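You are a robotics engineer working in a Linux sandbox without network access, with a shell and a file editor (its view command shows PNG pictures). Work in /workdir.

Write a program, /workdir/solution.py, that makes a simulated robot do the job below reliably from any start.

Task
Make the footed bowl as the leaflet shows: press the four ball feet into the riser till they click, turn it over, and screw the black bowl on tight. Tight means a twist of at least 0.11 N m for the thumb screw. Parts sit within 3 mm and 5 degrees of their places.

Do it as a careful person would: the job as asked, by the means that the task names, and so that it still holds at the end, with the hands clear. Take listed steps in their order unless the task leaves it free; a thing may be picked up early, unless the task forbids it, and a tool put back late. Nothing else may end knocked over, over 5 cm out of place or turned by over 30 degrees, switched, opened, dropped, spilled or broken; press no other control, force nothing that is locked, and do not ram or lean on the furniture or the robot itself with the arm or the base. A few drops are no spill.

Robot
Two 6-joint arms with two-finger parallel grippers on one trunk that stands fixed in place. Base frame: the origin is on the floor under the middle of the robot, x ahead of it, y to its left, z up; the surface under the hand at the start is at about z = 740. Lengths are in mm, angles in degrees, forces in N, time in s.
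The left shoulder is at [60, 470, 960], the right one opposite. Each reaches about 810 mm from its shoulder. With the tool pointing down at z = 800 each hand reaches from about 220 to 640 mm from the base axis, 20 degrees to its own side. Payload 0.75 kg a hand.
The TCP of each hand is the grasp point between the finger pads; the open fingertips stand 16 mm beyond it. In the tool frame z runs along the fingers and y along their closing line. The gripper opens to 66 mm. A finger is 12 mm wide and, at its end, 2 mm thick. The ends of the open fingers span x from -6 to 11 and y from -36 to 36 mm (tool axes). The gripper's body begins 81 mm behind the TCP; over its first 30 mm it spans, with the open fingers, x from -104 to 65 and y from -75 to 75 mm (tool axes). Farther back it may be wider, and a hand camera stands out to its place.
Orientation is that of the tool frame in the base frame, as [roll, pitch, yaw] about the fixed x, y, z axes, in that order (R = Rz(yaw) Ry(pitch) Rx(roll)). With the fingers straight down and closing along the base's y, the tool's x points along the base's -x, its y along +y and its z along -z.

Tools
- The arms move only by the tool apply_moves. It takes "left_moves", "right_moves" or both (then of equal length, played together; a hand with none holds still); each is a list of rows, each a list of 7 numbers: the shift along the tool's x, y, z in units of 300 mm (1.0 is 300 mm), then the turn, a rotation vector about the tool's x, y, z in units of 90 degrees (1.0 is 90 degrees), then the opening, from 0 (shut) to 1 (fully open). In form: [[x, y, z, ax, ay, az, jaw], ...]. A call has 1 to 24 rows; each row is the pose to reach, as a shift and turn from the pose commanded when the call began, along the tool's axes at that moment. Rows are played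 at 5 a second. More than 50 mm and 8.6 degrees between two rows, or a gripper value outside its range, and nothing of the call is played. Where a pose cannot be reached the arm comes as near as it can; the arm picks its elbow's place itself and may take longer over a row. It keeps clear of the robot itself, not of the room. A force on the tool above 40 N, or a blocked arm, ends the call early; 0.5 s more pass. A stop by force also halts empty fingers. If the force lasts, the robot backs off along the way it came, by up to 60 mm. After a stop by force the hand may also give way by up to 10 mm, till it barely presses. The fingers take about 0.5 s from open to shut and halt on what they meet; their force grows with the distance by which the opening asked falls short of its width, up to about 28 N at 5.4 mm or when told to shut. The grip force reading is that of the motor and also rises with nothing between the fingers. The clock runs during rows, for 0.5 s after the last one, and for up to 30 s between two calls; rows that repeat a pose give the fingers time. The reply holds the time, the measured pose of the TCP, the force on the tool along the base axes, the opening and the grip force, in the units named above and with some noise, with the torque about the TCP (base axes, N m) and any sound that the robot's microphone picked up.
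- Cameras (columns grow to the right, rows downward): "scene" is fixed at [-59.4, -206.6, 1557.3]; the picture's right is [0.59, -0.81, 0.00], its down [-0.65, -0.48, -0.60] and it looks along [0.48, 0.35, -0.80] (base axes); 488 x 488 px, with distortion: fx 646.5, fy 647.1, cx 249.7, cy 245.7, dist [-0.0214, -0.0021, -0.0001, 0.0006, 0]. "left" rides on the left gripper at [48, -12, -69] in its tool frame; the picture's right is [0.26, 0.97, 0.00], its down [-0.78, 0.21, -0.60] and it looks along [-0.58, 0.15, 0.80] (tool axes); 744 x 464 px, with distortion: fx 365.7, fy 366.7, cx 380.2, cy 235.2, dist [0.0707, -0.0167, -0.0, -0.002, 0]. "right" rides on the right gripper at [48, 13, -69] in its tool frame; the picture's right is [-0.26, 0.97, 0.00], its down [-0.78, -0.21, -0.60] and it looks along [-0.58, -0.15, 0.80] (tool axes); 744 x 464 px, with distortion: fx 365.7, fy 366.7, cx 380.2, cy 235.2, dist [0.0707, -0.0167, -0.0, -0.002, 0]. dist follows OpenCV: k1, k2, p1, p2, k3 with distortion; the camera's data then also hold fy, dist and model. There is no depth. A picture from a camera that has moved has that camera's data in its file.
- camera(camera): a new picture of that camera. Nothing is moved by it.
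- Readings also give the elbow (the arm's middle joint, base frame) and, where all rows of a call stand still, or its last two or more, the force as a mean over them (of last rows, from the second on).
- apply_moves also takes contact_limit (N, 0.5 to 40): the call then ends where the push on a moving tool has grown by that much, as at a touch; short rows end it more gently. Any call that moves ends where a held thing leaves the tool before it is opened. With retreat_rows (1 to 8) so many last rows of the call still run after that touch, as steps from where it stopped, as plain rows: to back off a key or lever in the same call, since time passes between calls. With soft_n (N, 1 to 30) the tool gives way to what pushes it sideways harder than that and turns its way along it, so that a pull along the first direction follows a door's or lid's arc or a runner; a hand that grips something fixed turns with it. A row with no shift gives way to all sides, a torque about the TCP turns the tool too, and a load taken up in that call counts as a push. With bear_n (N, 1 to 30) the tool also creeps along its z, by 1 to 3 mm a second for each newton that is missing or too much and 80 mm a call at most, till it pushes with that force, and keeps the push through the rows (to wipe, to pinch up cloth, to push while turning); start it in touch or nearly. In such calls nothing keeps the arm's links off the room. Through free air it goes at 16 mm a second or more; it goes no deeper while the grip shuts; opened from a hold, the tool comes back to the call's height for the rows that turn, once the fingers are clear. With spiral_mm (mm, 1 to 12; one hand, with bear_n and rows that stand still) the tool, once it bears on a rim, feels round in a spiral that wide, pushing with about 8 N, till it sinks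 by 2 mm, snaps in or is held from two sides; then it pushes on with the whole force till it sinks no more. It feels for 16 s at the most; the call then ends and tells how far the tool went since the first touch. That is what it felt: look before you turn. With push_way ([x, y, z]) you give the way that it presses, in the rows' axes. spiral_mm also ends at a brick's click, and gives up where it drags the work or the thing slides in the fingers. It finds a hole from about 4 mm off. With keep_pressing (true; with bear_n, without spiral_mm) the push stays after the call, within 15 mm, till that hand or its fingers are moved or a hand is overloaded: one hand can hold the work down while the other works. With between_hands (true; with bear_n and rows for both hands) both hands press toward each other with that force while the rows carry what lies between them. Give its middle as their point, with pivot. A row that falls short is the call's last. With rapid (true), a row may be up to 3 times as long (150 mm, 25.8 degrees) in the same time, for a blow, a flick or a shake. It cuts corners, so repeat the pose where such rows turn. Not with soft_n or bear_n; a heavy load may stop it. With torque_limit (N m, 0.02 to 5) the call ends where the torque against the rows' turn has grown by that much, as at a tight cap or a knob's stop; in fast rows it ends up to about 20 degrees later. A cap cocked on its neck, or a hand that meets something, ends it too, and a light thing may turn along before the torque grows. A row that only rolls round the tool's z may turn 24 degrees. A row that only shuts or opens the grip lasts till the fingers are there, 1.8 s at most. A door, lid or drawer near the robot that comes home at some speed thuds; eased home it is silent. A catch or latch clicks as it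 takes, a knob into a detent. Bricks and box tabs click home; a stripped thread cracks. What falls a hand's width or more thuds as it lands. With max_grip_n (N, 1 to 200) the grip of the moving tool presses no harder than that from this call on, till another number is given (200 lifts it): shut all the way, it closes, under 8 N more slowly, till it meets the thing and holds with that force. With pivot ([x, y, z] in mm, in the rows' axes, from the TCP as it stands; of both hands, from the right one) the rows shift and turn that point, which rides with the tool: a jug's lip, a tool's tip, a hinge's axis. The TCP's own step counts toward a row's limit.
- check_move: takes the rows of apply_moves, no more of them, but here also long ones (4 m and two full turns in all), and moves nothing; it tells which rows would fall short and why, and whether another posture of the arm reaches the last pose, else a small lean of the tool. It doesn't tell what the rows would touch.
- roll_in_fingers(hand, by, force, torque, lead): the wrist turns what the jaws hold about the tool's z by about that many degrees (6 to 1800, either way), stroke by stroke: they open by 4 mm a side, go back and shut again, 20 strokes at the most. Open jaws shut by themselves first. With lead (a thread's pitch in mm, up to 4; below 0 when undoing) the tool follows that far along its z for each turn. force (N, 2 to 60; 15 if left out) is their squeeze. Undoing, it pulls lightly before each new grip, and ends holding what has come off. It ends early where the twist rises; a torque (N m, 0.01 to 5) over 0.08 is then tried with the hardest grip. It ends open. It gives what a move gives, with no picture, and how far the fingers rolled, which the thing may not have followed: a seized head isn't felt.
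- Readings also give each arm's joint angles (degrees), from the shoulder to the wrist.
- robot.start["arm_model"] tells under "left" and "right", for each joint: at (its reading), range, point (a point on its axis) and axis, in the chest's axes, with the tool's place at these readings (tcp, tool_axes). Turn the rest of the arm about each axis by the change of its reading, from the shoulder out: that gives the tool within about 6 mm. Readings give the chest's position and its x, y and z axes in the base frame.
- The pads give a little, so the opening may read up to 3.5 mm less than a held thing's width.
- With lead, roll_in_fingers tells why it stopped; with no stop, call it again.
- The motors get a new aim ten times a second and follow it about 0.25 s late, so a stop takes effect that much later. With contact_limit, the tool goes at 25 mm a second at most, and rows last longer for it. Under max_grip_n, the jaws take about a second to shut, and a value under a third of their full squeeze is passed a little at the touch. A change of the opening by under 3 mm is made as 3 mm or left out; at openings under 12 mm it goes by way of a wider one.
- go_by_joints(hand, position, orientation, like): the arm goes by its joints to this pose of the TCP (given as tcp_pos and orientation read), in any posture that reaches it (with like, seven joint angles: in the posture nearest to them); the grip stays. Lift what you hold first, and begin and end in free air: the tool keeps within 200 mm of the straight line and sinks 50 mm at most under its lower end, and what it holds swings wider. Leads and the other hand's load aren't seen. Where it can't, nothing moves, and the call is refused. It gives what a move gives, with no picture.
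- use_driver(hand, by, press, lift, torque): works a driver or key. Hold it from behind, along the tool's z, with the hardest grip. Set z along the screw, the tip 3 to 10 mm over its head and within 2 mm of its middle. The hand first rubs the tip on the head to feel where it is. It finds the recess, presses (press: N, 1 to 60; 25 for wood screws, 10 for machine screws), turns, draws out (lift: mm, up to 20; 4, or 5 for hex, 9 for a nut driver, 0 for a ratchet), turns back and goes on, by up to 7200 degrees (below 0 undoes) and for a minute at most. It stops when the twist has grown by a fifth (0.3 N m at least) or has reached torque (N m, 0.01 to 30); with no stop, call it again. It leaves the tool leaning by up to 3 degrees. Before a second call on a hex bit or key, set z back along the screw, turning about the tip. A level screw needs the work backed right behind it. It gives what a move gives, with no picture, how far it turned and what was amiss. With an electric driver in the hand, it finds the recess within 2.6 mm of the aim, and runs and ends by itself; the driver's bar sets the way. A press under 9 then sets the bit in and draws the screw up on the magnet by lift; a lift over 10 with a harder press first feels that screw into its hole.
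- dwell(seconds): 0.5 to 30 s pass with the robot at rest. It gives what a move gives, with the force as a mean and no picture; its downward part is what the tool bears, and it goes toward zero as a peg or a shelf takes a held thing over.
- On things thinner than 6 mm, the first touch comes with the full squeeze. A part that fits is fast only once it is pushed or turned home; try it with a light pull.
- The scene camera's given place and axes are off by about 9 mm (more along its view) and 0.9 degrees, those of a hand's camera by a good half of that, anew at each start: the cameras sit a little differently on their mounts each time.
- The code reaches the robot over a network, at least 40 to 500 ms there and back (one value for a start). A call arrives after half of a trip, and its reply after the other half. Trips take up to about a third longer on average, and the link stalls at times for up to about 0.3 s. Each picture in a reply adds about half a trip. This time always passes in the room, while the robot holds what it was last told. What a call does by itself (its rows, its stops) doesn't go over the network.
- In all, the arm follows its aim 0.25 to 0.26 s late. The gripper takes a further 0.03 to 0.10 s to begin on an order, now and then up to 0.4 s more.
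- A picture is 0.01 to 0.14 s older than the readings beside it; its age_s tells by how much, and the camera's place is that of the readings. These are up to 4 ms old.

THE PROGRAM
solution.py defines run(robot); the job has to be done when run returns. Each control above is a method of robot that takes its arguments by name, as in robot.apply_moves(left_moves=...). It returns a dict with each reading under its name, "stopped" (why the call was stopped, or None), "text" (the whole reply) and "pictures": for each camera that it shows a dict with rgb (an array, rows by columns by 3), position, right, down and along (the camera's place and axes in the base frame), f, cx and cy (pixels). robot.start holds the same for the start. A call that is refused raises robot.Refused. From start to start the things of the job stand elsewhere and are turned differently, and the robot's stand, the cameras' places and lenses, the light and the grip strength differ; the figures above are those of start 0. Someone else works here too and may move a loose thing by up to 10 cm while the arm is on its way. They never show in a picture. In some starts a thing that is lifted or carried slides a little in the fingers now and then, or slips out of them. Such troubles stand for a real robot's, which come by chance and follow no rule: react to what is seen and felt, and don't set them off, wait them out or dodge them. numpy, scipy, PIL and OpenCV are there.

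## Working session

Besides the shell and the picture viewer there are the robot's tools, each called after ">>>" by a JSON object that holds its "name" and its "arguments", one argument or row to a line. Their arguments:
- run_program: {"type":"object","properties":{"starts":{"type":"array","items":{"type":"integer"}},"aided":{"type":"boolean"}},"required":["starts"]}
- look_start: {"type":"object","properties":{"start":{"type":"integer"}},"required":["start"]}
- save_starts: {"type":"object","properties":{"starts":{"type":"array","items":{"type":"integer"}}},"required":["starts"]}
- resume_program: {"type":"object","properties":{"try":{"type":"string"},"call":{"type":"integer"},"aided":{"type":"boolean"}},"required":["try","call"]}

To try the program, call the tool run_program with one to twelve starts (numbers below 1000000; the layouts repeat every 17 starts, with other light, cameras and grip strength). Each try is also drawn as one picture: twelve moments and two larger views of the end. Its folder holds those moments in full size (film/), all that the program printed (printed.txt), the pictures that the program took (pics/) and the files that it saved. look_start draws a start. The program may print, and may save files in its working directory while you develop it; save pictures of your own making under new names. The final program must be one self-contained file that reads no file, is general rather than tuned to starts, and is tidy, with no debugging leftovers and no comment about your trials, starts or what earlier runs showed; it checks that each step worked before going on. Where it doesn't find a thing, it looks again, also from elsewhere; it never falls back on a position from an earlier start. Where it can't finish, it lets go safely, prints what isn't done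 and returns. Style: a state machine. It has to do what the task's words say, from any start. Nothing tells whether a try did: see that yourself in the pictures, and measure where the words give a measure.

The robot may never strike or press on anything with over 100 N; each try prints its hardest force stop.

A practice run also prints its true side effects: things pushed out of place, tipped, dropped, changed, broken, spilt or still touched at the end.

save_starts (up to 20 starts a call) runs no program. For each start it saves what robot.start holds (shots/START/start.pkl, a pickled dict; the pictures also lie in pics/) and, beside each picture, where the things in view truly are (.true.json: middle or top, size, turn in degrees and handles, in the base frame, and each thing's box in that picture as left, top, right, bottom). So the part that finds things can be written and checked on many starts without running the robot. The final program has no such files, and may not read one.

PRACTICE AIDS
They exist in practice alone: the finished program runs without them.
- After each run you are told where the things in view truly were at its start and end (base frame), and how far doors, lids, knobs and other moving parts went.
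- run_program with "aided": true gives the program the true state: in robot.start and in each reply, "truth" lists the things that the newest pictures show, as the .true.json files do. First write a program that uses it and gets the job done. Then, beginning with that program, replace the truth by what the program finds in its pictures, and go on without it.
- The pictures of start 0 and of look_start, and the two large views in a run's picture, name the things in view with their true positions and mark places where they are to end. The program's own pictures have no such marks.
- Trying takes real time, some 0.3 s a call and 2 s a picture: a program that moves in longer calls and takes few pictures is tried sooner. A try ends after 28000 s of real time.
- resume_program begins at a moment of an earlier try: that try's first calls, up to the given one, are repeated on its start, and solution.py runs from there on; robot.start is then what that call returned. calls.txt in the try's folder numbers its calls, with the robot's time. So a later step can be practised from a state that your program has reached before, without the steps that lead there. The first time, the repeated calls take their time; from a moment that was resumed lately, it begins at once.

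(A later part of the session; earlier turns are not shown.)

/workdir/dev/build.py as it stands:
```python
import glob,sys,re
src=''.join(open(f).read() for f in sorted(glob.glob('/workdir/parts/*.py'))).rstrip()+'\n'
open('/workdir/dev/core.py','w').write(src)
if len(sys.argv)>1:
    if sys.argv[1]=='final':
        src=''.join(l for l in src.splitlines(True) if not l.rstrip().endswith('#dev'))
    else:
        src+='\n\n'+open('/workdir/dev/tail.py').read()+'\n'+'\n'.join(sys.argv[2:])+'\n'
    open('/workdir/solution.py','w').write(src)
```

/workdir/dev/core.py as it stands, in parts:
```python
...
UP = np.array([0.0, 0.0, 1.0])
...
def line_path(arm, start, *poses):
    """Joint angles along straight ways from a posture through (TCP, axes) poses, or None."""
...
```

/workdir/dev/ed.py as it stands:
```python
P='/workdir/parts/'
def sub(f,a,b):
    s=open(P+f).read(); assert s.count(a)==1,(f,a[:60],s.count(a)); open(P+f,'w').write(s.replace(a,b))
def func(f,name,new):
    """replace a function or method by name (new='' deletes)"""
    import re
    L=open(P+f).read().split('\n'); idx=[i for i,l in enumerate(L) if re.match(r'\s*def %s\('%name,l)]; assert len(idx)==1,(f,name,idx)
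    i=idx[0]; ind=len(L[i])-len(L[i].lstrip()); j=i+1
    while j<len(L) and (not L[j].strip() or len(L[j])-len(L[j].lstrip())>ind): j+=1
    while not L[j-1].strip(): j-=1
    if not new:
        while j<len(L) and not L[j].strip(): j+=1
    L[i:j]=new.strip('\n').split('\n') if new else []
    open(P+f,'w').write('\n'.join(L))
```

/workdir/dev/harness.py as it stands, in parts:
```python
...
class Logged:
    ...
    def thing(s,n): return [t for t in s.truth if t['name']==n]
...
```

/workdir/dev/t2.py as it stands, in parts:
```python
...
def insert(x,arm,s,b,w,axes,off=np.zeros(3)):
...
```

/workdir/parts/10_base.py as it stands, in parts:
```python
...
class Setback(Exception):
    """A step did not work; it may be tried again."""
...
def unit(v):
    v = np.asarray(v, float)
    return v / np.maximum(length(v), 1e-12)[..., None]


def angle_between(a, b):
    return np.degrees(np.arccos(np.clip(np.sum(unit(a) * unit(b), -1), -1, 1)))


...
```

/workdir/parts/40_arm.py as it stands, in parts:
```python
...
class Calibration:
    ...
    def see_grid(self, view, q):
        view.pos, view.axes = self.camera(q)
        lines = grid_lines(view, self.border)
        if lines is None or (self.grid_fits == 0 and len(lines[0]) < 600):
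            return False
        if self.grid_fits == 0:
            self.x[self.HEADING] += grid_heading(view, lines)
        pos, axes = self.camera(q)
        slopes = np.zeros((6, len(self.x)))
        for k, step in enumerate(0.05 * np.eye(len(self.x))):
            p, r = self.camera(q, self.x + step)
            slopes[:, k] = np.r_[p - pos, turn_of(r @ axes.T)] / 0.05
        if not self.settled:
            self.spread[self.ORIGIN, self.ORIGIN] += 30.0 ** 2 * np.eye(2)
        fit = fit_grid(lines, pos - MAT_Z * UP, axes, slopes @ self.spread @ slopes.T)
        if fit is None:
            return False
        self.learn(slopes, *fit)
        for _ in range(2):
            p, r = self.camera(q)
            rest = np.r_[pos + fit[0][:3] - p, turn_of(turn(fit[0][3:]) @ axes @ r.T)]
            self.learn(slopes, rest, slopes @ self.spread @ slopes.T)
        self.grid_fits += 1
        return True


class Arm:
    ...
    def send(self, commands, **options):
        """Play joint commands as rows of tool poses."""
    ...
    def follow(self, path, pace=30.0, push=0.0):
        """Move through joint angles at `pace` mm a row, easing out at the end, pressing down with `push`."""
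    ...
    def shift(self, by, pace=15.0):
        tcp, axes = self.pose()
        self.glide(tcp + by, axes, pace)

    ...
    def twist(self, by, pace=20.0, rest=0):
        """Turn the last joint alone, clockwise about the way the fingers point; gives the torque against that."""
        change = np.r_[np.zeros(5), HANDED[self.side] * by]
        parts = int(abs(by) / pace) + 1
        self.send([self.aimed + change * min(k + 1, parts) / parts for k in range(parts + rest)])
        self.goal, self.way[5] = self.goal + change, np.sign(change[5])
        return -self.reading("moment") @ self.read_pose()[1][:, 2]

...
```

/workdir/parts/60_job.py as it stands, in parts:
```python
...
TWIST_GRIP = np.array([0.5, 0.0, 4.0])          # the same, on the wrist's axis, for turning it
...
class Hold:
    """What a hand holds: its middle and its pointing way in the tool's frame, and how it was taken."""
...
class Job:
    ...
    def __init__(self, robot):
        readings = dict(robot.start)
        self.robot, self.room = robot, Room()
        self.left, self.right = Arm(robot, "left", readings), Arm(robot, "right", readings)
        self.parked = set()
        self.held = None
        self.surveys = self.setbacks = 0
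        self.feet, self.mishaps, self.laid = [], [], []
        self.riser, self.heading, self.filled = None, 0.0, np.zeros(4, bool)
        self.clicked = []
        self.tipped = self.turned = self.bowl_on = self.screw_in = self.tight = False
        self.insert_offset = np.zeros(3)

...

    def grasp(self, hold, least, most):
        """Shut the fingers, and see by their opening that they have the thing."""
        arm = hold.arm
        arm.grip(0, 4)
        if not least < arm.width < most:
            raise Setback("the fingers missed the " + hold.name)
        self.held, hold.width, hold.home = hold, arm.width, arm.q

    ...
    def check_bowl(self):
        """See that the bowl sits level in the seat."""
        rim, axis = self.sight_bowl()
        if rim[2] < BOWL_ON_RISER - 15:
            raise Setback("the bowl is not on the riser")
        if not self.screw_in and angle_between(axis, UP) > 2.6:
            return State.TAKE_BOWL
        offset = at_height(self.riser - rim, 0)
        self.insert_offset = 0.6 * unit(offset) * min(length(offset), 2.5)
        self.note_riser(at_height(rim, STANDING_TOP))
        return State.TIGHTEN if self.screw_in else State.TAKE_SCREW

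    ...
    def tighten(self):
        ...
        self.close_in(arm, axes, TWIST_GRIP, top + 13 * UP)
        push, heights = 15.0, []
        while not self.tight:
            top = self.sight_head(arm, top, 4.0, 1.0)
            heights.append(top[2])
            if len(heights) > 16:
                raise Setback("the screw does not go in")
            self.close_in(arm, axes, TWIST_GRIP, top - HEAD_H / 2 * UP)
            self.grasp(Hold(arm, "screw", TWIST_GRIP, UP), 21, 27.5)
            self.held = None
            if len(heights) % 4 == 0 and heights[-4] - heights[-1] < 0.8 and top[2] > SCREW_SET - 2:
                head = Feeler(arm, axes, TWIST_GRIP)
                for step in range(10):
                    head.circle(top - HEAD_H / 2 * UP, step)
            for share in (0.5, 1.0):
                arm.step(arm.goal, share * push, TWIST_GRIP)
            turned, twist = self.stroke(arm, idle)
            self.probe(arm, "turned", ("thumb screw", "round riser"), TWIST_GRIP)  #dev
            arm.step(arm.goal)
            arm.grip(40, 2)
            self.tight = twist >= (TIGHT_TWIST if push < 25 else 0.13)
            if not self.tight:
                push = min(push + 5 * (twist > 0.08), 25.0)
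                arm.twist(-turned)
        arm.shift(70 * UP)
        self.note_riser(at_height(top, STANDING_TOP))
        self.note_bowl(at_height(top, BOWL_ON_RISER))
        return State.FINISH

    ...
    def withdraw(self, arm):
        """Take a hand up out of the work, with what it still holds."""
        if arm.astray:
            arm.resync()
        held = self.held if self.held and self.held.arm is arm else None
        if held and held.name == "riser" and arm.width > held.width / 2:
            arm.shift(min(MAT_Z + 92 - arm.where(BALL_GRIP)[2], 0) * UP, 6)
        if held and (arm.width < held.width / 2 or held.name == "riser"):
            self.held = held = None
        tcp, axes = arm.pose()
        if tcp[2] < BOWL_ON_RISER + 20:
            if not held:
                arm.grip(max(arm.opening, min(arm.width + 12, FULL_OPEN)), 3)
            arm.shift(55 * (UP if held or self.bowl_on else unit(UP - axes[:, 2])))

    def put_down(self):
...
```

```bash
cd /workdir; cat > tmp/e.py <<'E'
import sys; sys.path.insert(0,'/workdir/dev')
from ed import *
J='60_job.py'
func('40_arm.py','grip','''
    def grip(self, opening, rows=2):
        self.opening = opening
        self.send([self.aimed] * rows)

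    def shut_on(self, name, least, most):
        """Shut the fingers, and see by their opening that they have the thing."""
        self.grip(0, 3)
        if not least < self.width < most:
            raise Setback("the fingers missed the " + name)
''')
func(J,'grasp','''
    def grasp(self, hold, least, most):
        hold.arm.shut_on(hold.name, least, most)
        self.held, hold.width, hold.home = hold, hold.arm.width, hold.arm.q
''')
sub(J,'''            self.grasp(Hold(arm, "screw", TWIST_GRIP, UP), 21, 27.5)
            self.held = None
''','''            arm.shut_on("screw", 21, 27.5)
''')
sub(J,'''                arm.twist(-turned)
''','''                for _ in range(2):
                    arm.twist(-turned / 2)
''')
sub(J,'''angle_between(axis, UP) > 2.6:
''','''angle_between(axis, UP) > 2.6 + 0.3 * self.retakes:
            self.retakes += 1
''')
sub(J,"self.surveys = self.setbacks = 0","self.surveys = self.setbacks = self.retakes = 0")
sub(J,'''            arm.shift(55 * (UP if held or self.bowl_on else unit(UP - axes[:, 2])))
''','''            ways = [UP, -axes[:, 2]] if held or self.bowl_on else [unit(UP - axes[:, 2]), UP, -axes[:, 2]]
            paths = [path for way in ways if (path := line_path(arm, arm.q, (tcp + 55 * way, axes)))]
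            if paths:
                arm.follow(paths[0], 15.0)
''')
E
python3 tmp/e.py; python3 dev/build.py dev 'def EXPERIMENT(job):
    arm=job.left; arm.grip(0,2)
    def rep(t): print("!",t,arm.reading("tcp_pos"),arm.reading("orientation"),arm.reading("wrist_force"),"goal err",arm.q-arm.goal)
    arm.glide(np.array([300,300,800.]),tool_axes(0),30); rep("above")
    path=arm.line_to((np.array([300,300,730.]),tool_axes(0)))
    try: arm.send([arm.command_for(q) for q in path],contact_limit=8)
    except Setback as e: print("!",e)
    rep("stopped"); arm.goal=arm.q
    arm.resync(); rep("resync"); print(arm.readings["text"])
    arm.glide(np.array([300,300,800.]),tool_axes(0),30); rep("above")
    arm.glide(np.array([350,250,850.]),tool_axes(40,30),30); rep("other")
'
```

```text
(no output)
```

>>> {"name": "run_program", "arguments": {
  "starts": [0],
  "aided": true
}}

```text
start 0: the program ran to its end; ended at 12 s after 6 calls; force stops 0; side effects: none; picture: runs/027_start0/film.png
truly, at the start (base frame, mm): round riser middle [387.0, 65.0, 758.0], turned -89.0 degrees; black bowl middle [400.0, 348.0, 771.0], turned -84.0 degrees; ball foot middle [506.0, 110.0, 760.0], turned -142.0 degrees; ball foot middle [493.0, 44.0, 759.0], turned 54.0 degrees; ball foot middle [304.0, 17.0, 760.0], turned 138.0 degrees; ball foot middle [277.0, 77.0, 760.0], turned 179.0 degrees; thumb screw middle [439.0, -125.0, 770.0], turned -89.0 degrees; bowl project board middle [477.0, 66.0, 752.0], turned -89.0 degrees; bowl leaflet middle [651.0, 68.0, 882.0], turned -89.0 degrees; teal t-shirt middle [428.0, -489.0, 772.0], its own corners (two of the hem, then the upper outer ends) [[403.0, -516.0, 741.0], [413.0, -457.0, 741.0], [398.0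, -398.0, 741.0], [472.0, -533.0, 741.0]], the middle of its top edge [443.0, -465.0, 801.0], 19% lying open
truly, at the end (base frame, mm): round riser middle [387.0, 65.0, 758.0], turned -89.0 degrees; black bowl middle [400.0, 348.0, 771.0], turned -84.0 degrees; ball foot middle [506.0, 110.0, 760.0], turned -141.0 degrees; ball foot middle [493.0, 44.0, 759.0], turned 54.0 degrees; ball foot middle [304.0, 17.0, 760.0], turned 138.0 degrees; ball foot middle [277.0, 77.0, 760.0], turned 178.0 degrees; thumb screw middle [439.0, -125.0, 770.0], turned -89.0 degrees; bowl project board middle [477.0, 66.0, 752.0], turned -89.0 degrees; bowl leaflet middle [651.0, 68.0, 882.0], turned -89.0 degrees; teal t-shirt middle [428.0, -489.0, 772.0], its own corners (two of the hem, then the upper outer ends) [[403.0, -516.0, 741.0], [413.0, -457.0, 741.0], [398.0, -398.0, 741.0], [472.0, -533.0, 741.0]], the middle of its top edge [443.0, -465.0, 801.0], 19% lying open
! above [298.8 300.7 798.7] [179.8  -0.2 179.9] [ 0.2 -0.8  1.5] goal err [ 0.1  0.2  0.1 -0.  -0.   0. ]
! stopped in row 4 (left hand): the force on the tool changed by as much as was asked; the commanded pose now lies on the row's li
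! stopped [298.8 301.3 764.3] [179.8   0.  180. ] [-0.4 -0.2  2.1] goal err [ 0.   6.5  0.9 -0.3 -7.2  0.3]
! resync [298.7 301.3 764.3] [179.8   0.  180. ] [ 0.5 -1.   0.5] goal err [ 0. -0.  0. -0. -0.  0.]
! above [299.8 301.  800.7] [179.9   0.  179.8] [ 0.1 -0.4 -1.1] goal err [-0.1 -0.2  0.1 -0.1  0.2 -0.2]
! other [350.1 251.3 850.8] [-179.9   30.1 -140. ] [-1.1  1.9  1.3] goal err [-0.1 -0.3  0.3 -0.2 -0.1  0. ]
```

```bash
cd /workdir; python3 dev/build.py dev; du -sh runs; df -h /workdir | tail -1
```

```text
2.5G	runs
/dev/vda        252G  4.0G   78G   5% /
```

>>> {"name": "run_program", "arguments": {
  "starts": [20,22,28,33],
  "aided": true
}}

```text
start 20: the program ran to its end; ended at 1528 s after 837 calls; force stops 0; side effects: none; picture: runs/028_start20/film.png
truly, at the start (base frame, mm): round riser middle [437.0, 235.0, 758.0], turned -93.0 degrees; black bowl middle [479.0, 452.0, 774.0], turned 148.0 degrees; ball foot middle [341.0, -59.0, 750.0], turned -17.0 degrees; ball foot middle [510.0, 94.0, 760.0], turned 174.0 degrees; ball foot middle [299.0, 165.0, 760.0], turned 149.0 degrees; ball foot middle [438.0, 54.0, 760.0], turned -3.0 degrees; thumb screw middle [476.0, 42.0, 770.0], turned -93.0 degrees; teal t-shirt middle [478.0, -288.0, 772.0], its own corners (two of the hem, then the upper outer ends) [[453.0, -316.0, 741.0], [463.0, -257.0, 741.0], [448.0, -198.0, 741.0], [523.0, -333.0, 741.0]], the middle of its top edge [493.0, -265.0, 801.0], 19% lying open; bowl project board middle [527.0, 230.0, 752.0], turned -93.0 degrees; bowl leaflet middle [701.0, 219.0, 882.0], turned -93.0 degrees
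truly, at the end (base frame, mm): round riser middle [434.0, 225.0, 781.0], turned -19.0 degrees; black bowl middle [483.0, 445.0, 774.0], turned 137.0 degrees; ball foot middle [418.0, 259.0, 766.0], turned 154.0 degrees; thumb screw middle [476.0, 42.0, 770.0], turned -93.0 degrees; teal t-shirt middle [478.0, -288.0, 772.0], its own corners (two of the hem, then the upper outer ends) [[453.0, -316.0, 741.0], [463.0, -257.0, 741.0], [448.0, -198.0, 741.0], [523.0, -333.0, 741.0]], the middle of its top edge [493.0, -265.0, 801.0], 19% lying open; beige diamond middle [360.0, -667.0, 748.0], turned -94.0 degrees; beige diamond middle [435.0, -667.0, 748.0], turned -68.0 degrees; black diamond middle [510.0, -667.0, 757.0], turned -106.0 degrees; bowl project board middle [527.0, 229.0, 752.0], turned -93.0 degrees
Setback in set_bowl: the riser is not where it was
Setback in set_bowl: the riser is not where it was
Setback in set_bowl: the riser is not where it was
Setback in set_bowl: the riser is not where it was
Setback in set_bowl: the riser is not where it was
Not done: the bowl set on the riser, the screw tightened

start 22: the program ran to its end; ended at 1840 s after 1132 calls; force stops 0; side effects: none; picture: runs/028_start22/film.png
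truly, at the start (base frame, mm): round riser middle [382.0, 242.0, 758.0], turned -93.0 degrees; black bowl middle [424.0, 391.0, 774.0], turned 175.0 degrees; ball foot middle [399.0, -130.0, 751.0], turned -32.0 degrees; ball foot middle [322.0, 396.0, 760.0], turned -124.0 degrees; ball foot middle [359.0, 151.0, 760.0], turned 176.0 degrees; ball foot middle [289.0, -148.0, 750.0], turned 46.0 degrees; thumb screw middle [423.0, 50.0, 770.0], turned -93.0 degrees; bowl leaflet middle [645.0, 229.0, 882.0], turned -93.0 degrees; bowl project board middle [472.0, 237.0, 752.0], turned -93.0 degrees; teal t-shirt middle [428.0, -338.0, 772.0], its own corners (two of the hem, then the upper outer ends) [[403.0, -366.0, 741.0], [414.0, -307.0, 741.0], [398.0, -248.0, 741.0], [473.0, -383.0, 741.0]], the middle of its top edge [443.0, -315.0, 801.0], 19% lying open
truly, at the end (base frame, mm): round riser middle [290.0, 267.0, 781.0], turned -125.0 degrees; black bowl middle [290.0, 268.0, 812.0], turned 67.0 degrees; ball foot middle [284.0, 304.0, 766.0], turned -141.0 degrees; thumb screw middle [290.0, 267.0, 796.0], turned 171.0 degrees; teal t-shirt middle [428.0, -338.0, 772.0], its own corners (two of the hem, then the upper outer ends) [[403.0, -366.0, 741.0], [414.0, -307.0, 741.0], [398.0, -248.0, 741.0], [473.0, -383.0, 741.0]], the middle of its top edge [443.0, -315.0, 801.0], 19% lying open; beige diamond middle [385.0, -717.0, 748.0], turned -68.0 degrees; black diamond middle [460.0, -717.0, 757.0], turned -106.0 degrees; beige diamond middle [310.0, -717.0, 748.0], turned -94.0 degrees; bowl project board middle [472.0, 237.0, 752.0], turned -93.0 degrees; bowl leaflet middle [646.0, 229.0, 882.0], turned -93.0 degrees
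Setback in finish: the bowl is not screwed on
Setback in finish: the bowl is not screwed on
Setback in take_screw: the screw was not seen
Setback in take_screw: the screw was not seen
Setback in take_screw: the screw was not seen
Not done: the screw tightened

start 28: the program ran to its end; ended at 1877 s after 964 calls; force stops 0; side effects: none; picture: runs/028_start28/film.png
truly, at the start (base frame, mm): round riser middle [430.0, 78.0, 758.0], turned -90.0 degrees; black bowl middle [447.0, 355.0, 772.0], turned 73.0 degrees; ball foot middle [314.0, -226.0, 751.0], turned -47.0 degrees; ball foot middle [324.0, -72.0, 760.0], turned -91.0 degrees; ball foot middle [553.0, -169.0, 760.0], turned -98.0 degrees; ball foot middle [486.0, -163.0, 760.0], turned -179.0 degrees; thumb screw middle [478.0, -112.0, 770.0], turned -90.0 degrees; teal t-shirt middle [478.0, -439.0, 772.0], its own corners (two of the hem, then the upper outer ends) [[453.0, -466.0, 741.0], [463.0, -407.0, 741.0], [448.0, -348.0, 741.0], [522.0, -483.0, 741.0]], the middle of its top edge [493.0, -415.0, 801.0], 19% lying open; bowl project board middle [520.0, 78.0, 752.0], turned -90.0 degrees
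truly, at the end (base frame, mm): round riser middle [346.0, 113.0, 781.0], turned -41.0 degrees; black bowl middle [345.0, 113.0, 812.0], turned 9.0 degrees; ball foot middle [349.0, 76.0, 766.0], turned 54.0 degrees; ball foot middle [308.0, 111.0, 766.0], turned 58.0 degrees; thumb screw middle [346.0, 113.0, 796.0], turned -108.0 degrees; teal t-shirt middle [478.0, -439.0, 772.0], its own corners (two of the hem, then the upper outer ends) [[453.0, -466.0, 741.0], [463.0, -407.0, 741.0], [448.0, -348.0, 741.0], [522.0, -483.0, 741.0]], the middle of its top edge [493.0, -415.0, 801.0], 19% lying open
Setback in take_screw: the screw was not seen
Setback in take_screw: the screw was not seen
Setback in take_screw: the screw was not seen
Setback in take_screw: the screw was not seen
Setback in take_screw: the screw was not seen
Not done: the screw tightened

start 33: the program ran to its end; ended at 2372 s after 1154 calls; force stops 0; side effects: none; picture: runs/028_start33/film.png
truly, at the start (base frame, mm): round riser middle [394.0, 35.0, 758.0], turned -88.0 degrees; black bowl middle [440.0, 271.0, 774.0], turned 105.0 degrees; ball foot middle [293.0, 212.0, 760.0], turned 21.0 degrees; ball foot middle [537.0, -35.0, 760.0], turned -32.0 degrees; ball foot middle [410.0, -127.0, 760.0], turned -72.0 degrees; thumb screw middle [450.0, -153.0, 770.0], turned -88.0 degrees; bowl project board middle [484.0, 38.0, 752.0], turned -88.0 degrees; bowl leaflet middle [657.0, 43.0, 882.0], turned -88.0 degrees; teal t-shirt middle [428.0, -489.0, 772.0], its own corners (two of the hem, then the upper outer ends) [[403.0, -516.0, 741.0], [413.0, -457.0, 741.0], [398.0, -398.0, 741.0], [472.0, -533.0, 741.0]], the middle of its top edge [443.0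, -465.0, 801.0], 19% lying open
truly, at the end (base frame, mm): round riser middle [306.0, 50.0, 781.0], turned 22.0 degrees; black bowl middle [306.0, 50.0, 812.0], turned 69.0 degrees; ball foot middle [321.0, 86.0, 766.0], turned -80.0 degrees; ball foot middle [271.0, 65.0, 766.0], turned 156.0 degrees; ball foot middle [291.0, 15.0, 766.0], turned 162.0 degrees; thumb screw middle [450.0, -153.0, 770.0], turned -88.0 degrees; teal t-shirt middle [428.0, -489.0, 772.0], its own corners (two of the hem, then the upper outer ends) [[403.0, -516.0, 741.0], [413.0, -457.0, 741.0], [398.0, -398.0, 741.0], [472.0, -533.0, 741.0]], the middle of its top edge [443.0, -465.0, 801.0], 19% lying open
Setback in set_bowl: a pose is out of the arm's reach
Setback in set_bowl: the bowl was not made out in the hand
Setback in set_bowl: a pose is out of the arm's reach
Setback in set_bowl: a pose is out of the arm's reach
Setback in set_bowl: a pose is out of the arm's reach
Not done: the bowl set on the riser, the screw tightened
```

```bash
cd /workdir; for s in 20 22; do echo == $s; grep -vE 'held at|socket \[|   \. |^gold|views|in after|pushed' runs/028_start$s/trace.txt | cut -c1-170 | awk '/^-- /{printf "%s ",$2" "$3; next}{print}' | head -90; done
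```

```text
== 20
SURVEY #0 match [(-11684, 0, 1), (-390, 0, 0), (-112, 0, 2)]
bowl [455. 435. 799.] 0.9986881696515613
riser [430. 215. 767.] 0.9924570157572075
CHECK_RISER #36 riser [430.1 212.4 767. ] 45.0 [False False False False] True []
TAKE_FOOT #39 foot [296.6 128.9 761.1] tilt 85 heading 92 score 1.9 left fit lean 40 gap 10.9 cost 0.3
   in hand [ 3.9 -0.1  8.9] [ 4.3 -0.3  8.1] alpha 41.0 side -0.5 score 2.5
FIT_FOOT #53 CHECK_RISER #79 riser [429.  211.9 767. ] 45.0 [False False False  True] True []
TAKE_FOOT #81 foot [439.1  27.3 761.1] tilt 84 heading 61 score 2.3 left carry lean 24 gap 7.0 cost 1.6
LAY_FOOT #96    lay at [310.  110.  761.1] cost 2.1 lean 25 tilt 84 heading -85
TAKE_FOOT #103 foot [307.3 109.8 761.1] tilt 85 heading -84 score 2.4 left fit lean 40 gap 12.7 cost 0.2
   in hand [ 4.3 -0.1  8.6] [ 5.6 -0.6  6.2] alpha 41.2 side -1.3 score 2.1
FIT_FOOT #119 CHECK_RISER #139 riser [431.  208.8 767. ] 44.5 [ True False False  True] True []
TAKE_FOOT #141 foot [513.6  71.2 761.1] tilt 85 heading 117 score 2.4 left carry lean 12 gap 7.9 cost 0.8
LAY_FOOT #156    lay at [430.  110.  761.1] cost 1.6 lean 23 tilt 74 heading 16
TAKE_FOOT #162 foot [430.6 108.8 761.1] tilt 67 heading 19 score 2.1 left fit lean 28 gap 7.6 cost -0.6
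   in hand [3.7 0.1 9.7] [ 5.4 -0.6  6.4] alpha 36.8 side 1.1 score 2.2
FIT_FOOT #177 CHECK_RISER #208 riser [433.9 206.  767. ] 43.5 [ True False  True  True] True []
TAKE_FOOT #210 foot [354.3 -89.9 752.1] tilt 64 heading 132 score 0.3 right carry lean 0 gap 10.1 cost 0.0
LAY_FOOT #227    lay at [280.  -10.  761.1] cost 1.9 lean 10 tilt 74 heading -140
TAKE_FOOT #234 foot [279.9  -8.4 761.1] tilt 82 heading -140 score 2.0 left fit lean 34 gap 10.6 cost 0.7
   in hand [ 4.7 -0.  10.5] [ 5.7 -0.4  8.5] alpha 43.6 side 0.3 score 1.6
FIT_FOOT #252    not in [-0.9  2.   0.1]
   in hand [ 4.6 -0.1 10.4] [ 5.8 -0.6  8.1] alpha 50.3 side -0.0 score 1.4
CHECK_RISER #294 riser [434.4 205.5 767. ] 44.0 [ True  True  True  True] True []
TURN_OVER #296    tip onto [434.4 205.5 754. ] 30 cost 1.1 ball [461.7 231.9 778. ] lean 25
CHECK_TOP #317 top [427.8 203.  790.1] [428.  202.7 788.1]
TAKE_BOWL #319 bowl [458.3 431.7 797.8] [-0.1  0.8 57.3] 100.0
     [458.3 431.7 797.8] [-0.   0.7 57.3] 2 False
   grasp cost 0.1 [ 0.1  0.2 -1. ] [ 5.  65.4 12.8]
   again [457.9 431.7 798.6] 100.0
SET_BOWL #330    in hand [ 4.5 62.6 16.7] [  9.6 -16.9  53.9] 66.66666666666666 was [ 5.  65.4 12.8] [  9.7 -12.9  55. ] 3.5
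   riser None was [427.8 203.  790.1]
Setback in set_bowl: the riser is not where it was
RECOVER #333 SURVEY #340 bowl [460. 420. 799.] 0.8055555555555556
riser [425.  200.  790.1] 0.9403379138697078
CHECK_TOP #359 top [427.9 202.6 790.1] [427.5 202.6 788.1]
TAKE_BOWL #362 bowl [461.9 428.  797.8] [-0.3  0.6 57.3] 95.26627218934911
     [461.9 428.  797.8] [-0.2  0.4 57.3] 2 False
   grasp cost 0.4 [ 0.2 -0.2 -1. ] [ 5.  65.4 12.8]
   again [462.8 425.  796. ] 93.18181818181817
SET_BOWL #373    in hand [ 8.2 63.6 17.7] [  9.3 -18.   53.6] 53.333333333333336 was [ 5.  65.4 12.8] [  9.7 -12.9  55. ] 3.8
   riser None was [427.9 202.6 790.1]
Setback in set_bowl: the riser is not where it was
RECOVER #376 SURVEY #383 bowl [455. 425. 799.] 0.5833333333333334
riser [430.  205.  790.1] 0.9474814850147122
CHECK_TOP #402 top [427.9 202.6 790.1] [427.5 202.7 788.1]
TAKE_BOWL #405 bowl [463.  427.4 797.7] [ 0.4 -0.2 57.3] 99.43502824858757
     [463.  427.4 797.7] [ 0.4 -0.1 57.3] 2 False
   grasp cost 0.6 [ 0.3  0.1 -1. ] [ 5.  65.4 12.8]
   again [462.7 427.8 798.2] 100.0
SET_BOWL #418    in hand [ 1.4 63.5 17.3] [  9.1 -16.3  54.2] 53.333333333333336 was [ 5.  65.4 12.8] [  9.7 -12.9  55. ] 3.2
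   riser None was [427.9 202.6 790.1]
Setback in set_bowl: the riser is not where it was
RECOVER #421 SURVEY #428 bowl [465. 415. 799.] 0.8888888888888888
riser [430.  205.  790.1] 0.9348530141567744
CHECK_TOP #447 top [427.9 202.6 790.1] [427.6 202.6 788.1]
TAKE_BOWL #450 bowl [465.2 423.3 797.7] [ 0.1  0.2 57.3] 99.38271604938271
     [465.2 423.3 797.7] [ 0.   0.4 57.3] 2 False
   grasp cost 0.3 [ 0.1 -0.3 -1. ] [ 5.  65.4 12.8]
   again [465.3 422.9 798.5] 100.0
SET_BOWL #461    in hand [ 0.3 61.5 16.1] [ 11.4 -17.   53.5] 60.0 was [ 5.  65.4 12.8] [  9.7 -12.9  55. ] 2.2
   riser None was [427.9 202.6 790.1]
Setback in set_bowl: the riser is not where it was
RECOVER #464 SURVEY #471 bowl [460. 420. 799.] 1.0
riser [425.  200.  790.1] 0.9260997427006564
CHECK_TOP #494 top [427.8 202.6 790.1] [427.5 202.5 788.1]
TAKE_BOWL #497 bowl [463.3 422.4 797.7] [-0.2  0.3 57.3] 99.4475138121547
     [463.3 422.3 797.8] [-0.   0.2 57.3] 2 False
   grasp cost 0.3 [ 0.1 -0.3 -1. ] [ 5.  65.4 12.8]
   again [463.6 421.9 798.4] 100.0
SET_BOWL #507    in hand [ 6.  61.7 15.4] [  9.9 -17.9  53.5] 60.0 was [ 5.  65.4 12.8] [  9.7 -12.9  55. ] 2.2
   riser None was [427.8 202.6 790.1]
Setback in set_bowl: the riser is not where it was
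RECOVER #510 SURVEY #517 bowl [460. 420. 799.] 1.0
riser [425.  200.  790.1] 0.9502839053670564
CHECK_TOP #539 top [427.9 202.6 790.1] [427.5 202.6 788.1]
TAKE_BOWL #542 bowl [462.9 423.8 797.7] [-0.2  0.4 57.3] 97.19101123595506
     [462.9 423.8 797.8] [-0.1  0.3 57.3] 2 False
   grasp cost 0.6 [ 0.3  0.1 -1. ] [ 5.  65.4 12.8]
   again [462.9 424.  798.3] 100.0
SET_BOWL #555    in hand [ 6.3 62.2 16.2] [  9.3 -17.2  53.9] 60.0 was [ 5.  65.4 12.8] [  9.7 -12.9  55. ] 2.2
   riser None was [427.9 202.6 790.1]
Setback in set_bowl: the riser is not where it was
RECOVER #558 SURVEY #565 bowl [465. 415. 799.] 0.9163759003082911
riser [430.  205.  790.1] 0.9363435328834588
CHECK_TOP #584 top [427.9 202.5 790.1] [427.6 202.6 788.1]
TAKE_BOWL #587 bowl [463.6 420.2 797.8] [-0.2 -0.3 57.3] 99.3975903614458
     [463.6 420.2 797.8] [-0.2 -0.2 57.3] 2 False
   grasp cost 0.3 [ 0.1 -0.3 -1. ] [ 5.  65.4 12.8]
   again [463.9 420.2 798.5] 100.0
== 22
SURVEY #0 match [(-6586, 0, 0), (-1573, 0, -1), (-87, 0, -2)]
bowl [405. 385. 799.] 0.9915099566733395
riser [370. 235. 767.] 0.9923266318391816
CHECK_RISER #38 riser [370.  232.3 767. ] 45.0 [False False False False] True []
TAKE_FOOT #41 foot [300.7 388.8 761.1] tilt 85 heading -62 score 2.3 left fit lean 40 gap 8.6 cost 0.3
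   in hand [4.8 0.1 8.1] [ 6.  -0.2  6.2] alpha 39.9 side -0.2 score 2.5
FIT_FOOT #56 CHECK_RISER #81 riser [371.1 231.3 767. ] 45.5 [False False False  True] True []
TAKE_FOOT #83 foot [353.7 136.4 761.1] tilt 84 heading 118 score 2.1 left fit lean 28 gap 3.0 cost 3.0
   in hand [ 4.6 -0.1  8.6] [ 4.5 -0.   8.9] alpha 62.7 side -1.1 score 2.7
LAY_FOOT #99    lay at [370.  110.  761.1] cost 0.7 lean 11 tilt 74 heading -124
TAKE_FOOT #106 foot [371.2 111.2 761.1] tilt 68 heading -126 score 2.2 left fit lean 28 gap 12.7 cost -0.5
   in hand [2.9 0.1 8.9] [ 4.3 -0.3  6.6] alpha 36.3 side -0.1 score 2.4
FIT_FOOT #122    not in [0.1 0.1 0.2]
   in hand [ 3.  -0.1  9. ] [ 3.2 -0.1  8.7] alpha 49.8 side -1.9 score 1.5
   not in [ 1.5  2.4 -0.9]
   in hand [2.9 0.4 8.8] [3.  0.4 8.6] alpha 39.4 side -1.6 score 2.5
   not in [1.2 4.6 0.1]
   in hand [ 2.9 -0.1  8.9] [ 3.3 -0.2  8.1] alpha 38.4 side 0.7 score 1.7
   not in [0.8 0.4 0.1]
   in hand [ 2.9 -0.1  8.9] [ 3.4 -0.2  8.2] alpha 48.7 side -0.8 score 1.2
   not in [ 0.5  2.  -4.2]
   in hand [2.9 0.5 8.8] [3.2 0.4 8.3] alpha 46.8 side -2.0 score 2.5
   not in [-0.2  1.7 -4.2]
Setback in fit_foot: the socket was not found
RECOVER #242    lay at [460.  140.  761.1] cost 1.4 lean 27 tilt 74 heading -100
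SURVEY #248 bowl [410. 380. 799.] 0.997465262396468
riser [375. 240. 767.] 0.9408656118644608
CHECK_RISER #268 riser [372.3 238.2 767. ] 46.0 [False False False  True] True []
TAKE_FOOT #271 foot [459.5 140.  761.1] tilt 69 heading -103 score 2.0 left fit lean 30 gap 12.6 cost -0.4
   in hand [4.9 0.2 9.2] [ 6.4 -0.2  6.8] alpha 34.4 side 0.8 score 2.1
FIT_FOOT #287 CHECK_RISER #307 riser [372.  235.8 767. ] 45.5 [ True False False  True] True []
TAKE_FOOT #309 foot [ 294.3 -155.9  752.1] tilt 168 heading -125 score 0.3 left carry lean 45 gap 14.0 cost 1.7
LAY_FOOT #327    lay at [370.  110.  761.1] cost 3.4 lean 41 tilt 84 heading 26
TAKE_FOOT #335 Setback in take_foot: a foot is not where it was
RECOVER #337 SURVEY #339 bowl [400. 390. 799.] 1.0
riser [370. 235. 767.] 0.9644688990519003
CHECK_RISER #358 riser [371.7 235.8 767. ] 45.5 [ True False False  True] True []
TAKE_FOOT #361 foot [388.4 132.  761.1] tilt 139 heading -128 score 2.6 left carry lean 12 gap 14.0 cost 0.6
LAY_FOOT #376    lay at [400.  140.  761.1] cost 2.9 lean 31 tilt 96 heading 31
TAKE_FOOT #383 foot [405.1 149.7 761.1] tilt 69 heading 19 score 1.4 left fit lean 30 gap 7.5 cost -0.6
   in hand [3.7 0.3 8.7] [ 5.  -0.1  6.6] alpha 34.9 side -0.3 score 2.1
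FIT_FOOT #398    not in [0.4 0.1 0.4]
   in hand [4.  0.  8.9] [ 4.3 -0.   8.5] alpha 37.0 side 0.7 score 2.2
CHECK_RISER #439 riser [373.8 235.7 767. ] 45.5 [ True False  True  True] True []
TAKE_FOOT #441 foot [ 407.4 -134.9  752.1] tilt 82 heading -150 score 0.7 right carry lean 12 gap 8.4 cost 0.6
LAY_FOOT #459    lay at [250.   20.  761.1] cost 1.6 lean 4 tilt 74 heading -142
TAKE_FOOT #466 foot [253.5  20.3 761.1] tilt 84 heading -143 score 1.9 left fit lean 30 gap 5.5 cost 1.8
   in hand [4.1 0.2 9. ] [ 5.3 -0.2  7.1] alpha 49.7 side 0.0 score 2.5
FIT_FOOT #483 CHECK_RISER #504 riser [375.4 234.7 767. ] 46.0 [ True  True  True  True] True []
TURN_OVER #507    tip onto [295.4 234.7 754. ] -180 cost 4.3 ball [349.  207.4 778. ] lean 25
CHECK_TOP #528 top [298.3 236.1 790.1] [298.6 235.8 788.1]
TAKE_BOWL #530 bowl [405.4 383.5 797.8] [ 0.1 -0.3 57.3] 100.0
     [405.5 383.5 797.8] [ 0.3 -0.3 57.3] 2 False
   grasp cost 0.4 [ 0.2  0.2 -1. ] [ 5.  65.4 12.8]
   again [404.7 383.6 798.7] 100.0
SET_BOWL #543    in hand [-1.5 62.8 18.4] [ 12.2 -15.9  53.7] 100.0 was [ 5.  65.4 12.8] [  9.7 -12.9  55. ] 2.5
   riser [296.9 236.1 790.1] was [298.3 236.1 790.1]
   in hand [-1.2 62.8 18.4] [ 12.2 -16.   53.6] 81.81818181818183 was [-1.5 62.8 18.4] [ 12.2 -15.9  53.7] 2.5
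   in hand [-1.5 63.2 19.8] [ 12.  -16.1  53.7] 82.6086956521739 was [-1.2 62.8 18.4] [ 12.2 -16.   53.6] 2.5
CHECK_BOWL #560 bowl [295.4 235.6 835.6] [ 0.6 -0.4 57.3] 96.35416666666666
     [295.3 235.6 835.6] [ 0.4 -0.1 57.3] 2 False
TAKE_SCREW #564 screw left cost 3.3 [0.4 0.  0.9]
   head [420.2  42.3 787. ] 79.0
   head [420.3  42.3 786.7] 73.0
SET_SCREW #575    rim [296.7 234.3 834.4] 80.0
   in hand [3.2 0.4 6.1] [22.4 -0.3 52.8] [13.7  0.2 30.9] 72.72727272727273
   in hand [3.3 0.3 4.7] [21.6  0.2 53.1] [13.4  0.4 29.7] 83.07692307692308
   hole [295.  235.8 791.1]
   in hand [3.1 0.3 4.9] [21.   1.1 53.3] [13.   0.8 30. ] 76.5625
   hole [295.2 236.1 791.1]
       [ 0.5 -0.  -5.5]
       [ 0.5 -0.1 -5.5]
       [ 0.6 -0.  -5.4]
       [ 0.8 -0.2 -5.4]
       [ 2.8 -2.1 -5.5]
       [ 3.  -1.5 -5.4]
TIGHTEN #600    head [296.8 237.5 816.9] 100.0
   head [296.8 237.3 817.5] 96.93877551020408
   stroke 270.0 idle 0.039 0.09 0.07 0.01 -0.04 -0.02 -0.01 [ 1.  -0.9  8.8] 23.9
   head [297.7 238.2 818. ] 86.0
   stroke 270.0 idle 0.039 -0.03 -0.02 -0.04 -0.01 -0.03 -0.03 [-0.4  1.3  6.5] 23.9
   head [295.5 237.7 816.9] 90.81632653061224
   stroke 270.0 idle 0.039 0.02 0.03 0.01 0.00 0.01 0.03 [-1.9 -0.7 12.1] 23.9
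   head [293.  240.6 816.3] 92.85714285714286
   stroke 270.0 idle 0.039 -0.03 -0.00 0.01 0.00 -0.06 -0.02 [-1.2  0.2 10.9] 23.9
   head [294.  241.  815.5] 90.81632653061224
   stroke 270.0 idle 0.039 0.02 0.02 0.04 0.04 0.01 -0.01 [ 1.5  0.3 10.7] 23.9
   head [295.  240.6 814.7] 93.87755102040816
   stroke 270.0 idle 0.039 -0.00 -0.03 -0.07 -0.02 -0.03 0.03 [-1.4  1.8  9.8] 23.9
   head [296.4 242.7 813.7] 97.95918367346938
```

```bash
cd /workdir; cat > dev/tr.sh <<'E'
#!/bin/bash
# usage: tr.sh run [from-pattern] [max lines]
sed -n "/${2:-.}/,\$p" /workdir/runs/$1/trace.txt | grep -vE 'held at|socket \[|   \. |^gold|views|in after|pushed|^       \[' | cut -c1-150 | sed -E 's/([0-9]\.[0-9]{2})[0-9]+/\1/g; s/ +/ /g' | awk '/^-- /{printf "%s ",$2$3; next}{print}' | head -${3:-60}
E
chmod +x dev/tr.sh; dev/tr.sh 028_start22 '813.7' 16; echo ==28; dev/tr.sh 028_start28 . 95 | grep -vE '^ ?in hand|^CHECK_RISER.*True \[\]$'
```

```text
 head [296.4 242.7 813.7] 97.95
 stroke 270.0 idle 0.03 -0.02 0.04 0.03 0.00 0.01 -0.01 [ 0.4 -2.5 14.3] 23.9
 head [294.7 244.1 813.2] 96.93
 stroke 270.0 idle 0.03 0.03 -0.00 -0.02 0.01 0.00 0.07 [0.2 0.6 4.9] 23.9
 head [295.3 242.7 812.6] 95.91
 stroke 75.0 idle 0.03 0.17 0.21 0.25 [ 1.9 -0.9 12.3] 23.9
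FINISH#758 bowl [294.1 247.8 835.7] [ 0.7 0. 57.3] 100.0
 [294.1 247.8 835.7] [ 0.6 0. 57.3] 1 False
Setback in finish: the bowl is not screwed on
RECOVER#762 SURVEY#762 bowl [295. 255. 837.1] 0.98
CHECK_BOWL#781 bowl [294. 247.6 835.6] [ 0.4 -0. 57.3] 98.94
 [294. 247.6 835.6] [ 0.4 -0. 57.3] 0 True
TIGHTEN#786  head [293.8 246.8 811.7] 100.0
 head [293.9 246.9 811.9] 97.95
 stroke 75.0 idle 0.03 0.16 0.22 0.25 [ 1.4 -0.2 11.1] 23.9
FINISH#808 bowl [291.4 249. 835.7] [ 0.7 -0.1 57.3] 99.47
==28
SURVEY#0 match [(-6932, -1, 1), (-1244, -1, 0), (-264, -1, -1)]
bowl [445. 355. 799.] 0.68
riser [430. 70. 767.] 0.98
TAKE_FOOT#41 foot [321.1 -75.5 761.1] tilt 84 heading -29 score 1.7 left carry lean 24 gap 13.0 cost 0.8
LAY_FOOT#54  lay at [280. -10. 761.1] cost 0.8 lean 14 tilt 74 heading -110
TAKE_FOOT#60 foot [280.6 -11.3 761.1] tilt 68 heading -112 score 2.0 left fit lean 30 gap 12.6 cost -0.7
FIT_FOOT#76 CHECK_RISER#93 riser [428.7 72.6 767. ] 44.0 [False False False True] True []
TAKE_FOOT#95 foot [ 317.6 -227.5 752.1] tilt 85 heading -106 score 1.2 right carry lean 0 gap 15.3 cost 0.2
LAY_FOOT#111  lay at [280. -10. 761.1] cost 1.4 lean 11 tilt 74 heading -140
TAKE_FOOT#116 foot [277.7 -10.1 761.1] tilt 67 heading -143 score 1.6 left fit lean 28 gap 12.7 cost -0.4
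FIT_FOOT#133 CHECK_RISER#156 riser [428.3 72.8 767. ] 43.5 [False False True True] True []
TAKE_FOOT#159 foot [ 491.1 -173.3 761.1] tilt 88 heading 120 score 1.8 right carry lean 0 gap 9.0 cost 0.0
LAY_FOOT#175  lay at [310. 20. 761.1] cost 1.3 lean 13 tilt 74 heading -106
TAKE_FOOT#181 foot [302.9 17.6 761.1] tilt 68 heading -93 score 1.4 left fit lean 28 gap 12.7 cost -0.4
FIT_FOOT#198 CHECK_RISER#220 riser [424.9 67.5 767. ] 46.0 [ True False True True] True []
TAKE_FOOT#222 foot [ 550.5 -170.5 761.1] tilt 84 heading -38 score 2.0 right carry lean 24 gap 13.4 cost 0.9
LAY_FOOT#237  lay at [310. -40. 761.1] cost 2.7 lean 14 tilt 74 heading -94
TAKE_FOOT#244 foot [305.7 -40.4 761.1] tilt 68 heading -82 score 2.1 left fit lean 30 gap 12.6 cost -0.4
FIT_FOOT#262  not in [ 1.3 2.8 -1.3]
 not in [ 0.2 1.9 -4.8]
 not in [ 1. 2.8 -0. ]
 not in [ 0.3 3.3 -1.6]
TURN_OVER#369  tip onto [341.6 94.3 754. ] -135 cost 1.7 ball [396. 46.3 778. ] lean 25
CHECK_TOP#392 top [345.8 101.4 790.1] [345.7 102.4 788.1]
TAKE_BOWL#394 bowl [445.6 356.9 794.4] [ 0.2 18.2 54.3] 100.0
 [445.6 356.9 794.4] [ 0.2 18.3 54.3] 2 False
 grasp cost 0.1 [ 0. -0. -1.] [ 5. 65.4 12.8]
 again [445.4 357.3 794.9] 100.0
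SET_BOWL#406  in hand [ 3. 62.4 15.4] [ 9.2 -16.7 54. ] 100.0 was [ 5. 65.4 12.8] [ 9.7 -12.9 55. ] 3.2
 riser None was [345.8 101.4 790.1]
Setback in set_bowl: the riser is not where it was
RECOVER#409 SURVEY#415 bowl [445. 355. 799.] 0.96
riser [345. 105. 790.1] 0.97
CHECK_TOP#436 top [345.6 102.4 790.1] [345.2 102.3 788.1]
TAKE_BOWL#439 bowl [449.1 356.3 794.4] [ 0.2 18.5 54.2] 100.0
 [449.1 356.3 794.4] [ 0.2 18.5 54.2] 2 False
 grasp cost 0.2 [ 0.2 -0.5 -0.9] [ 5. 65.4 12.8]
 again [449.2 356. 795.8] 92.98
SET_BOWL#450  in hand [ 9. 62.4 16.2] [ 9.2 -17.8 53.7] 100.0 was [ 5. 65.4 12.8] [ 9.7 -12.9 55. ] 2.9
 riser None was [345.6 102.4 790.1]
Setback in set_bowl: the riser is not where it was
RECOVER#453 SURVEY#460 bowl [445. 355. 799.] 0.94
riser [345. 105. 790.1] 0.96
CHECK_TOP#479 top [345.5 102.4 790.1] [345.3 102.3 788.1]
TAKE_BOWL#482 bowl [445.4 357.6 794.2] [ 0.1 17. 54.7] 100.0
 [445.4 357.6 794.2] [ 0.1 17.1 54.7] 2 False
 grasp cost 0.3 [ 0.2 -0.5 -0.9] [ 5. 65.4 12.8]
 again [445.6 357.4 795.6] 96.42
SET_BOWL#494  in hand [ 9.7 62.3 15.4] [ 9.2 -17.4 53.8] 100.0 was [ 5. 65.4 12.8] [ 9.7 -12.9 55. ] 2.6
 riser [346.3 103.8 790.1] was [345.5 102.4 790.1]
CHECK_BOWL#512 bowl [342.4 106.2 835.9] [ 0. 0. 57.3] 100.0
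 [342.3 106.2 835.9] [-0.1 0.1 57.3] 2 False
TAKE_SCREW#517 screw right cost 3.8 [0.4 0. 0.9]
 head [ 480.8 -117.4 785.8] 87.0
 head [ 480.3 -117.4 786.4] 83.0
SET_SCREW#529  rim [342.2 106.1 836.3] 83.67
 hole [341.8 105.5 791.1]
 hole [341.7 105.8 791.1]
Setback in set_screw: a pose is out of the arm's reach
RECOVER#552 SURVEY#554 bowl [345. 115. 837.1] 0.88
CHECK_BOWL#576 bowl [343.5 106. 835.8] [ 0. 0.1 57.3] 99.43
 [343.5 106. 835.8] [ 0. 0.1 57.3] 2 False
TAKE_SCREW#582 Setback in take_screw: the screw was not seen
RECOVER#582 SURVEY#582 bowl [345. 115. 837.1] 0.88
CHECK_BOWL#603 bowl [343.4 106. 835.8] [-0. 0.1 57.3] 100.0
 [343.5 106. 835.8] [-0. 0.1 57.3] 2 False
TAKE_SCREW#609 Setback in take_screw: the screw was not seen
RECOVER#609 SURVEY#609 bowl [340. 100. 837.1] 0.86
CHECK_BOWL#628 bowl [343.3 106.1 835.7] [-0.3 0.1 57.3] 100.0
 [343.3 106.1 835.7] [-0.3 0.1 57.3] 0 True
TIGHTEN#634  head [343.8 106.8 817. ] 97.95
 head [343.7 106.7 817.7] 98.97
 stroke 270.0 idle 0.02 0.01 0.07 0.02 -0.03 -0.01 0.02 [-0.5 -0.6 10.8] 24.1
 head [344.2 107.6 817.4] 94.89
 stroke 270.0 idle 0.02 -0.01 0.02 0.01 0.04 0.02 0.04 [ 0.3 0.5 12.3] 24.1
 head [343.6 106.9 816.9] 93.87
 stroke 270.0 idle 0.02 -0.02 0.00 -0.01 0.01 0.02 -0.01 [ 1.4 -1.1 7.9] 24.1
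 head [344. 107.5 815.9] 93.87
 stroke 270.0 idle 0.02 0.00 0.01 0.04 0.04 0.03 0.03 [-0.8 -1.1 13.4] 24.1
 head [344.8 107.4 815.4] 94.89
```

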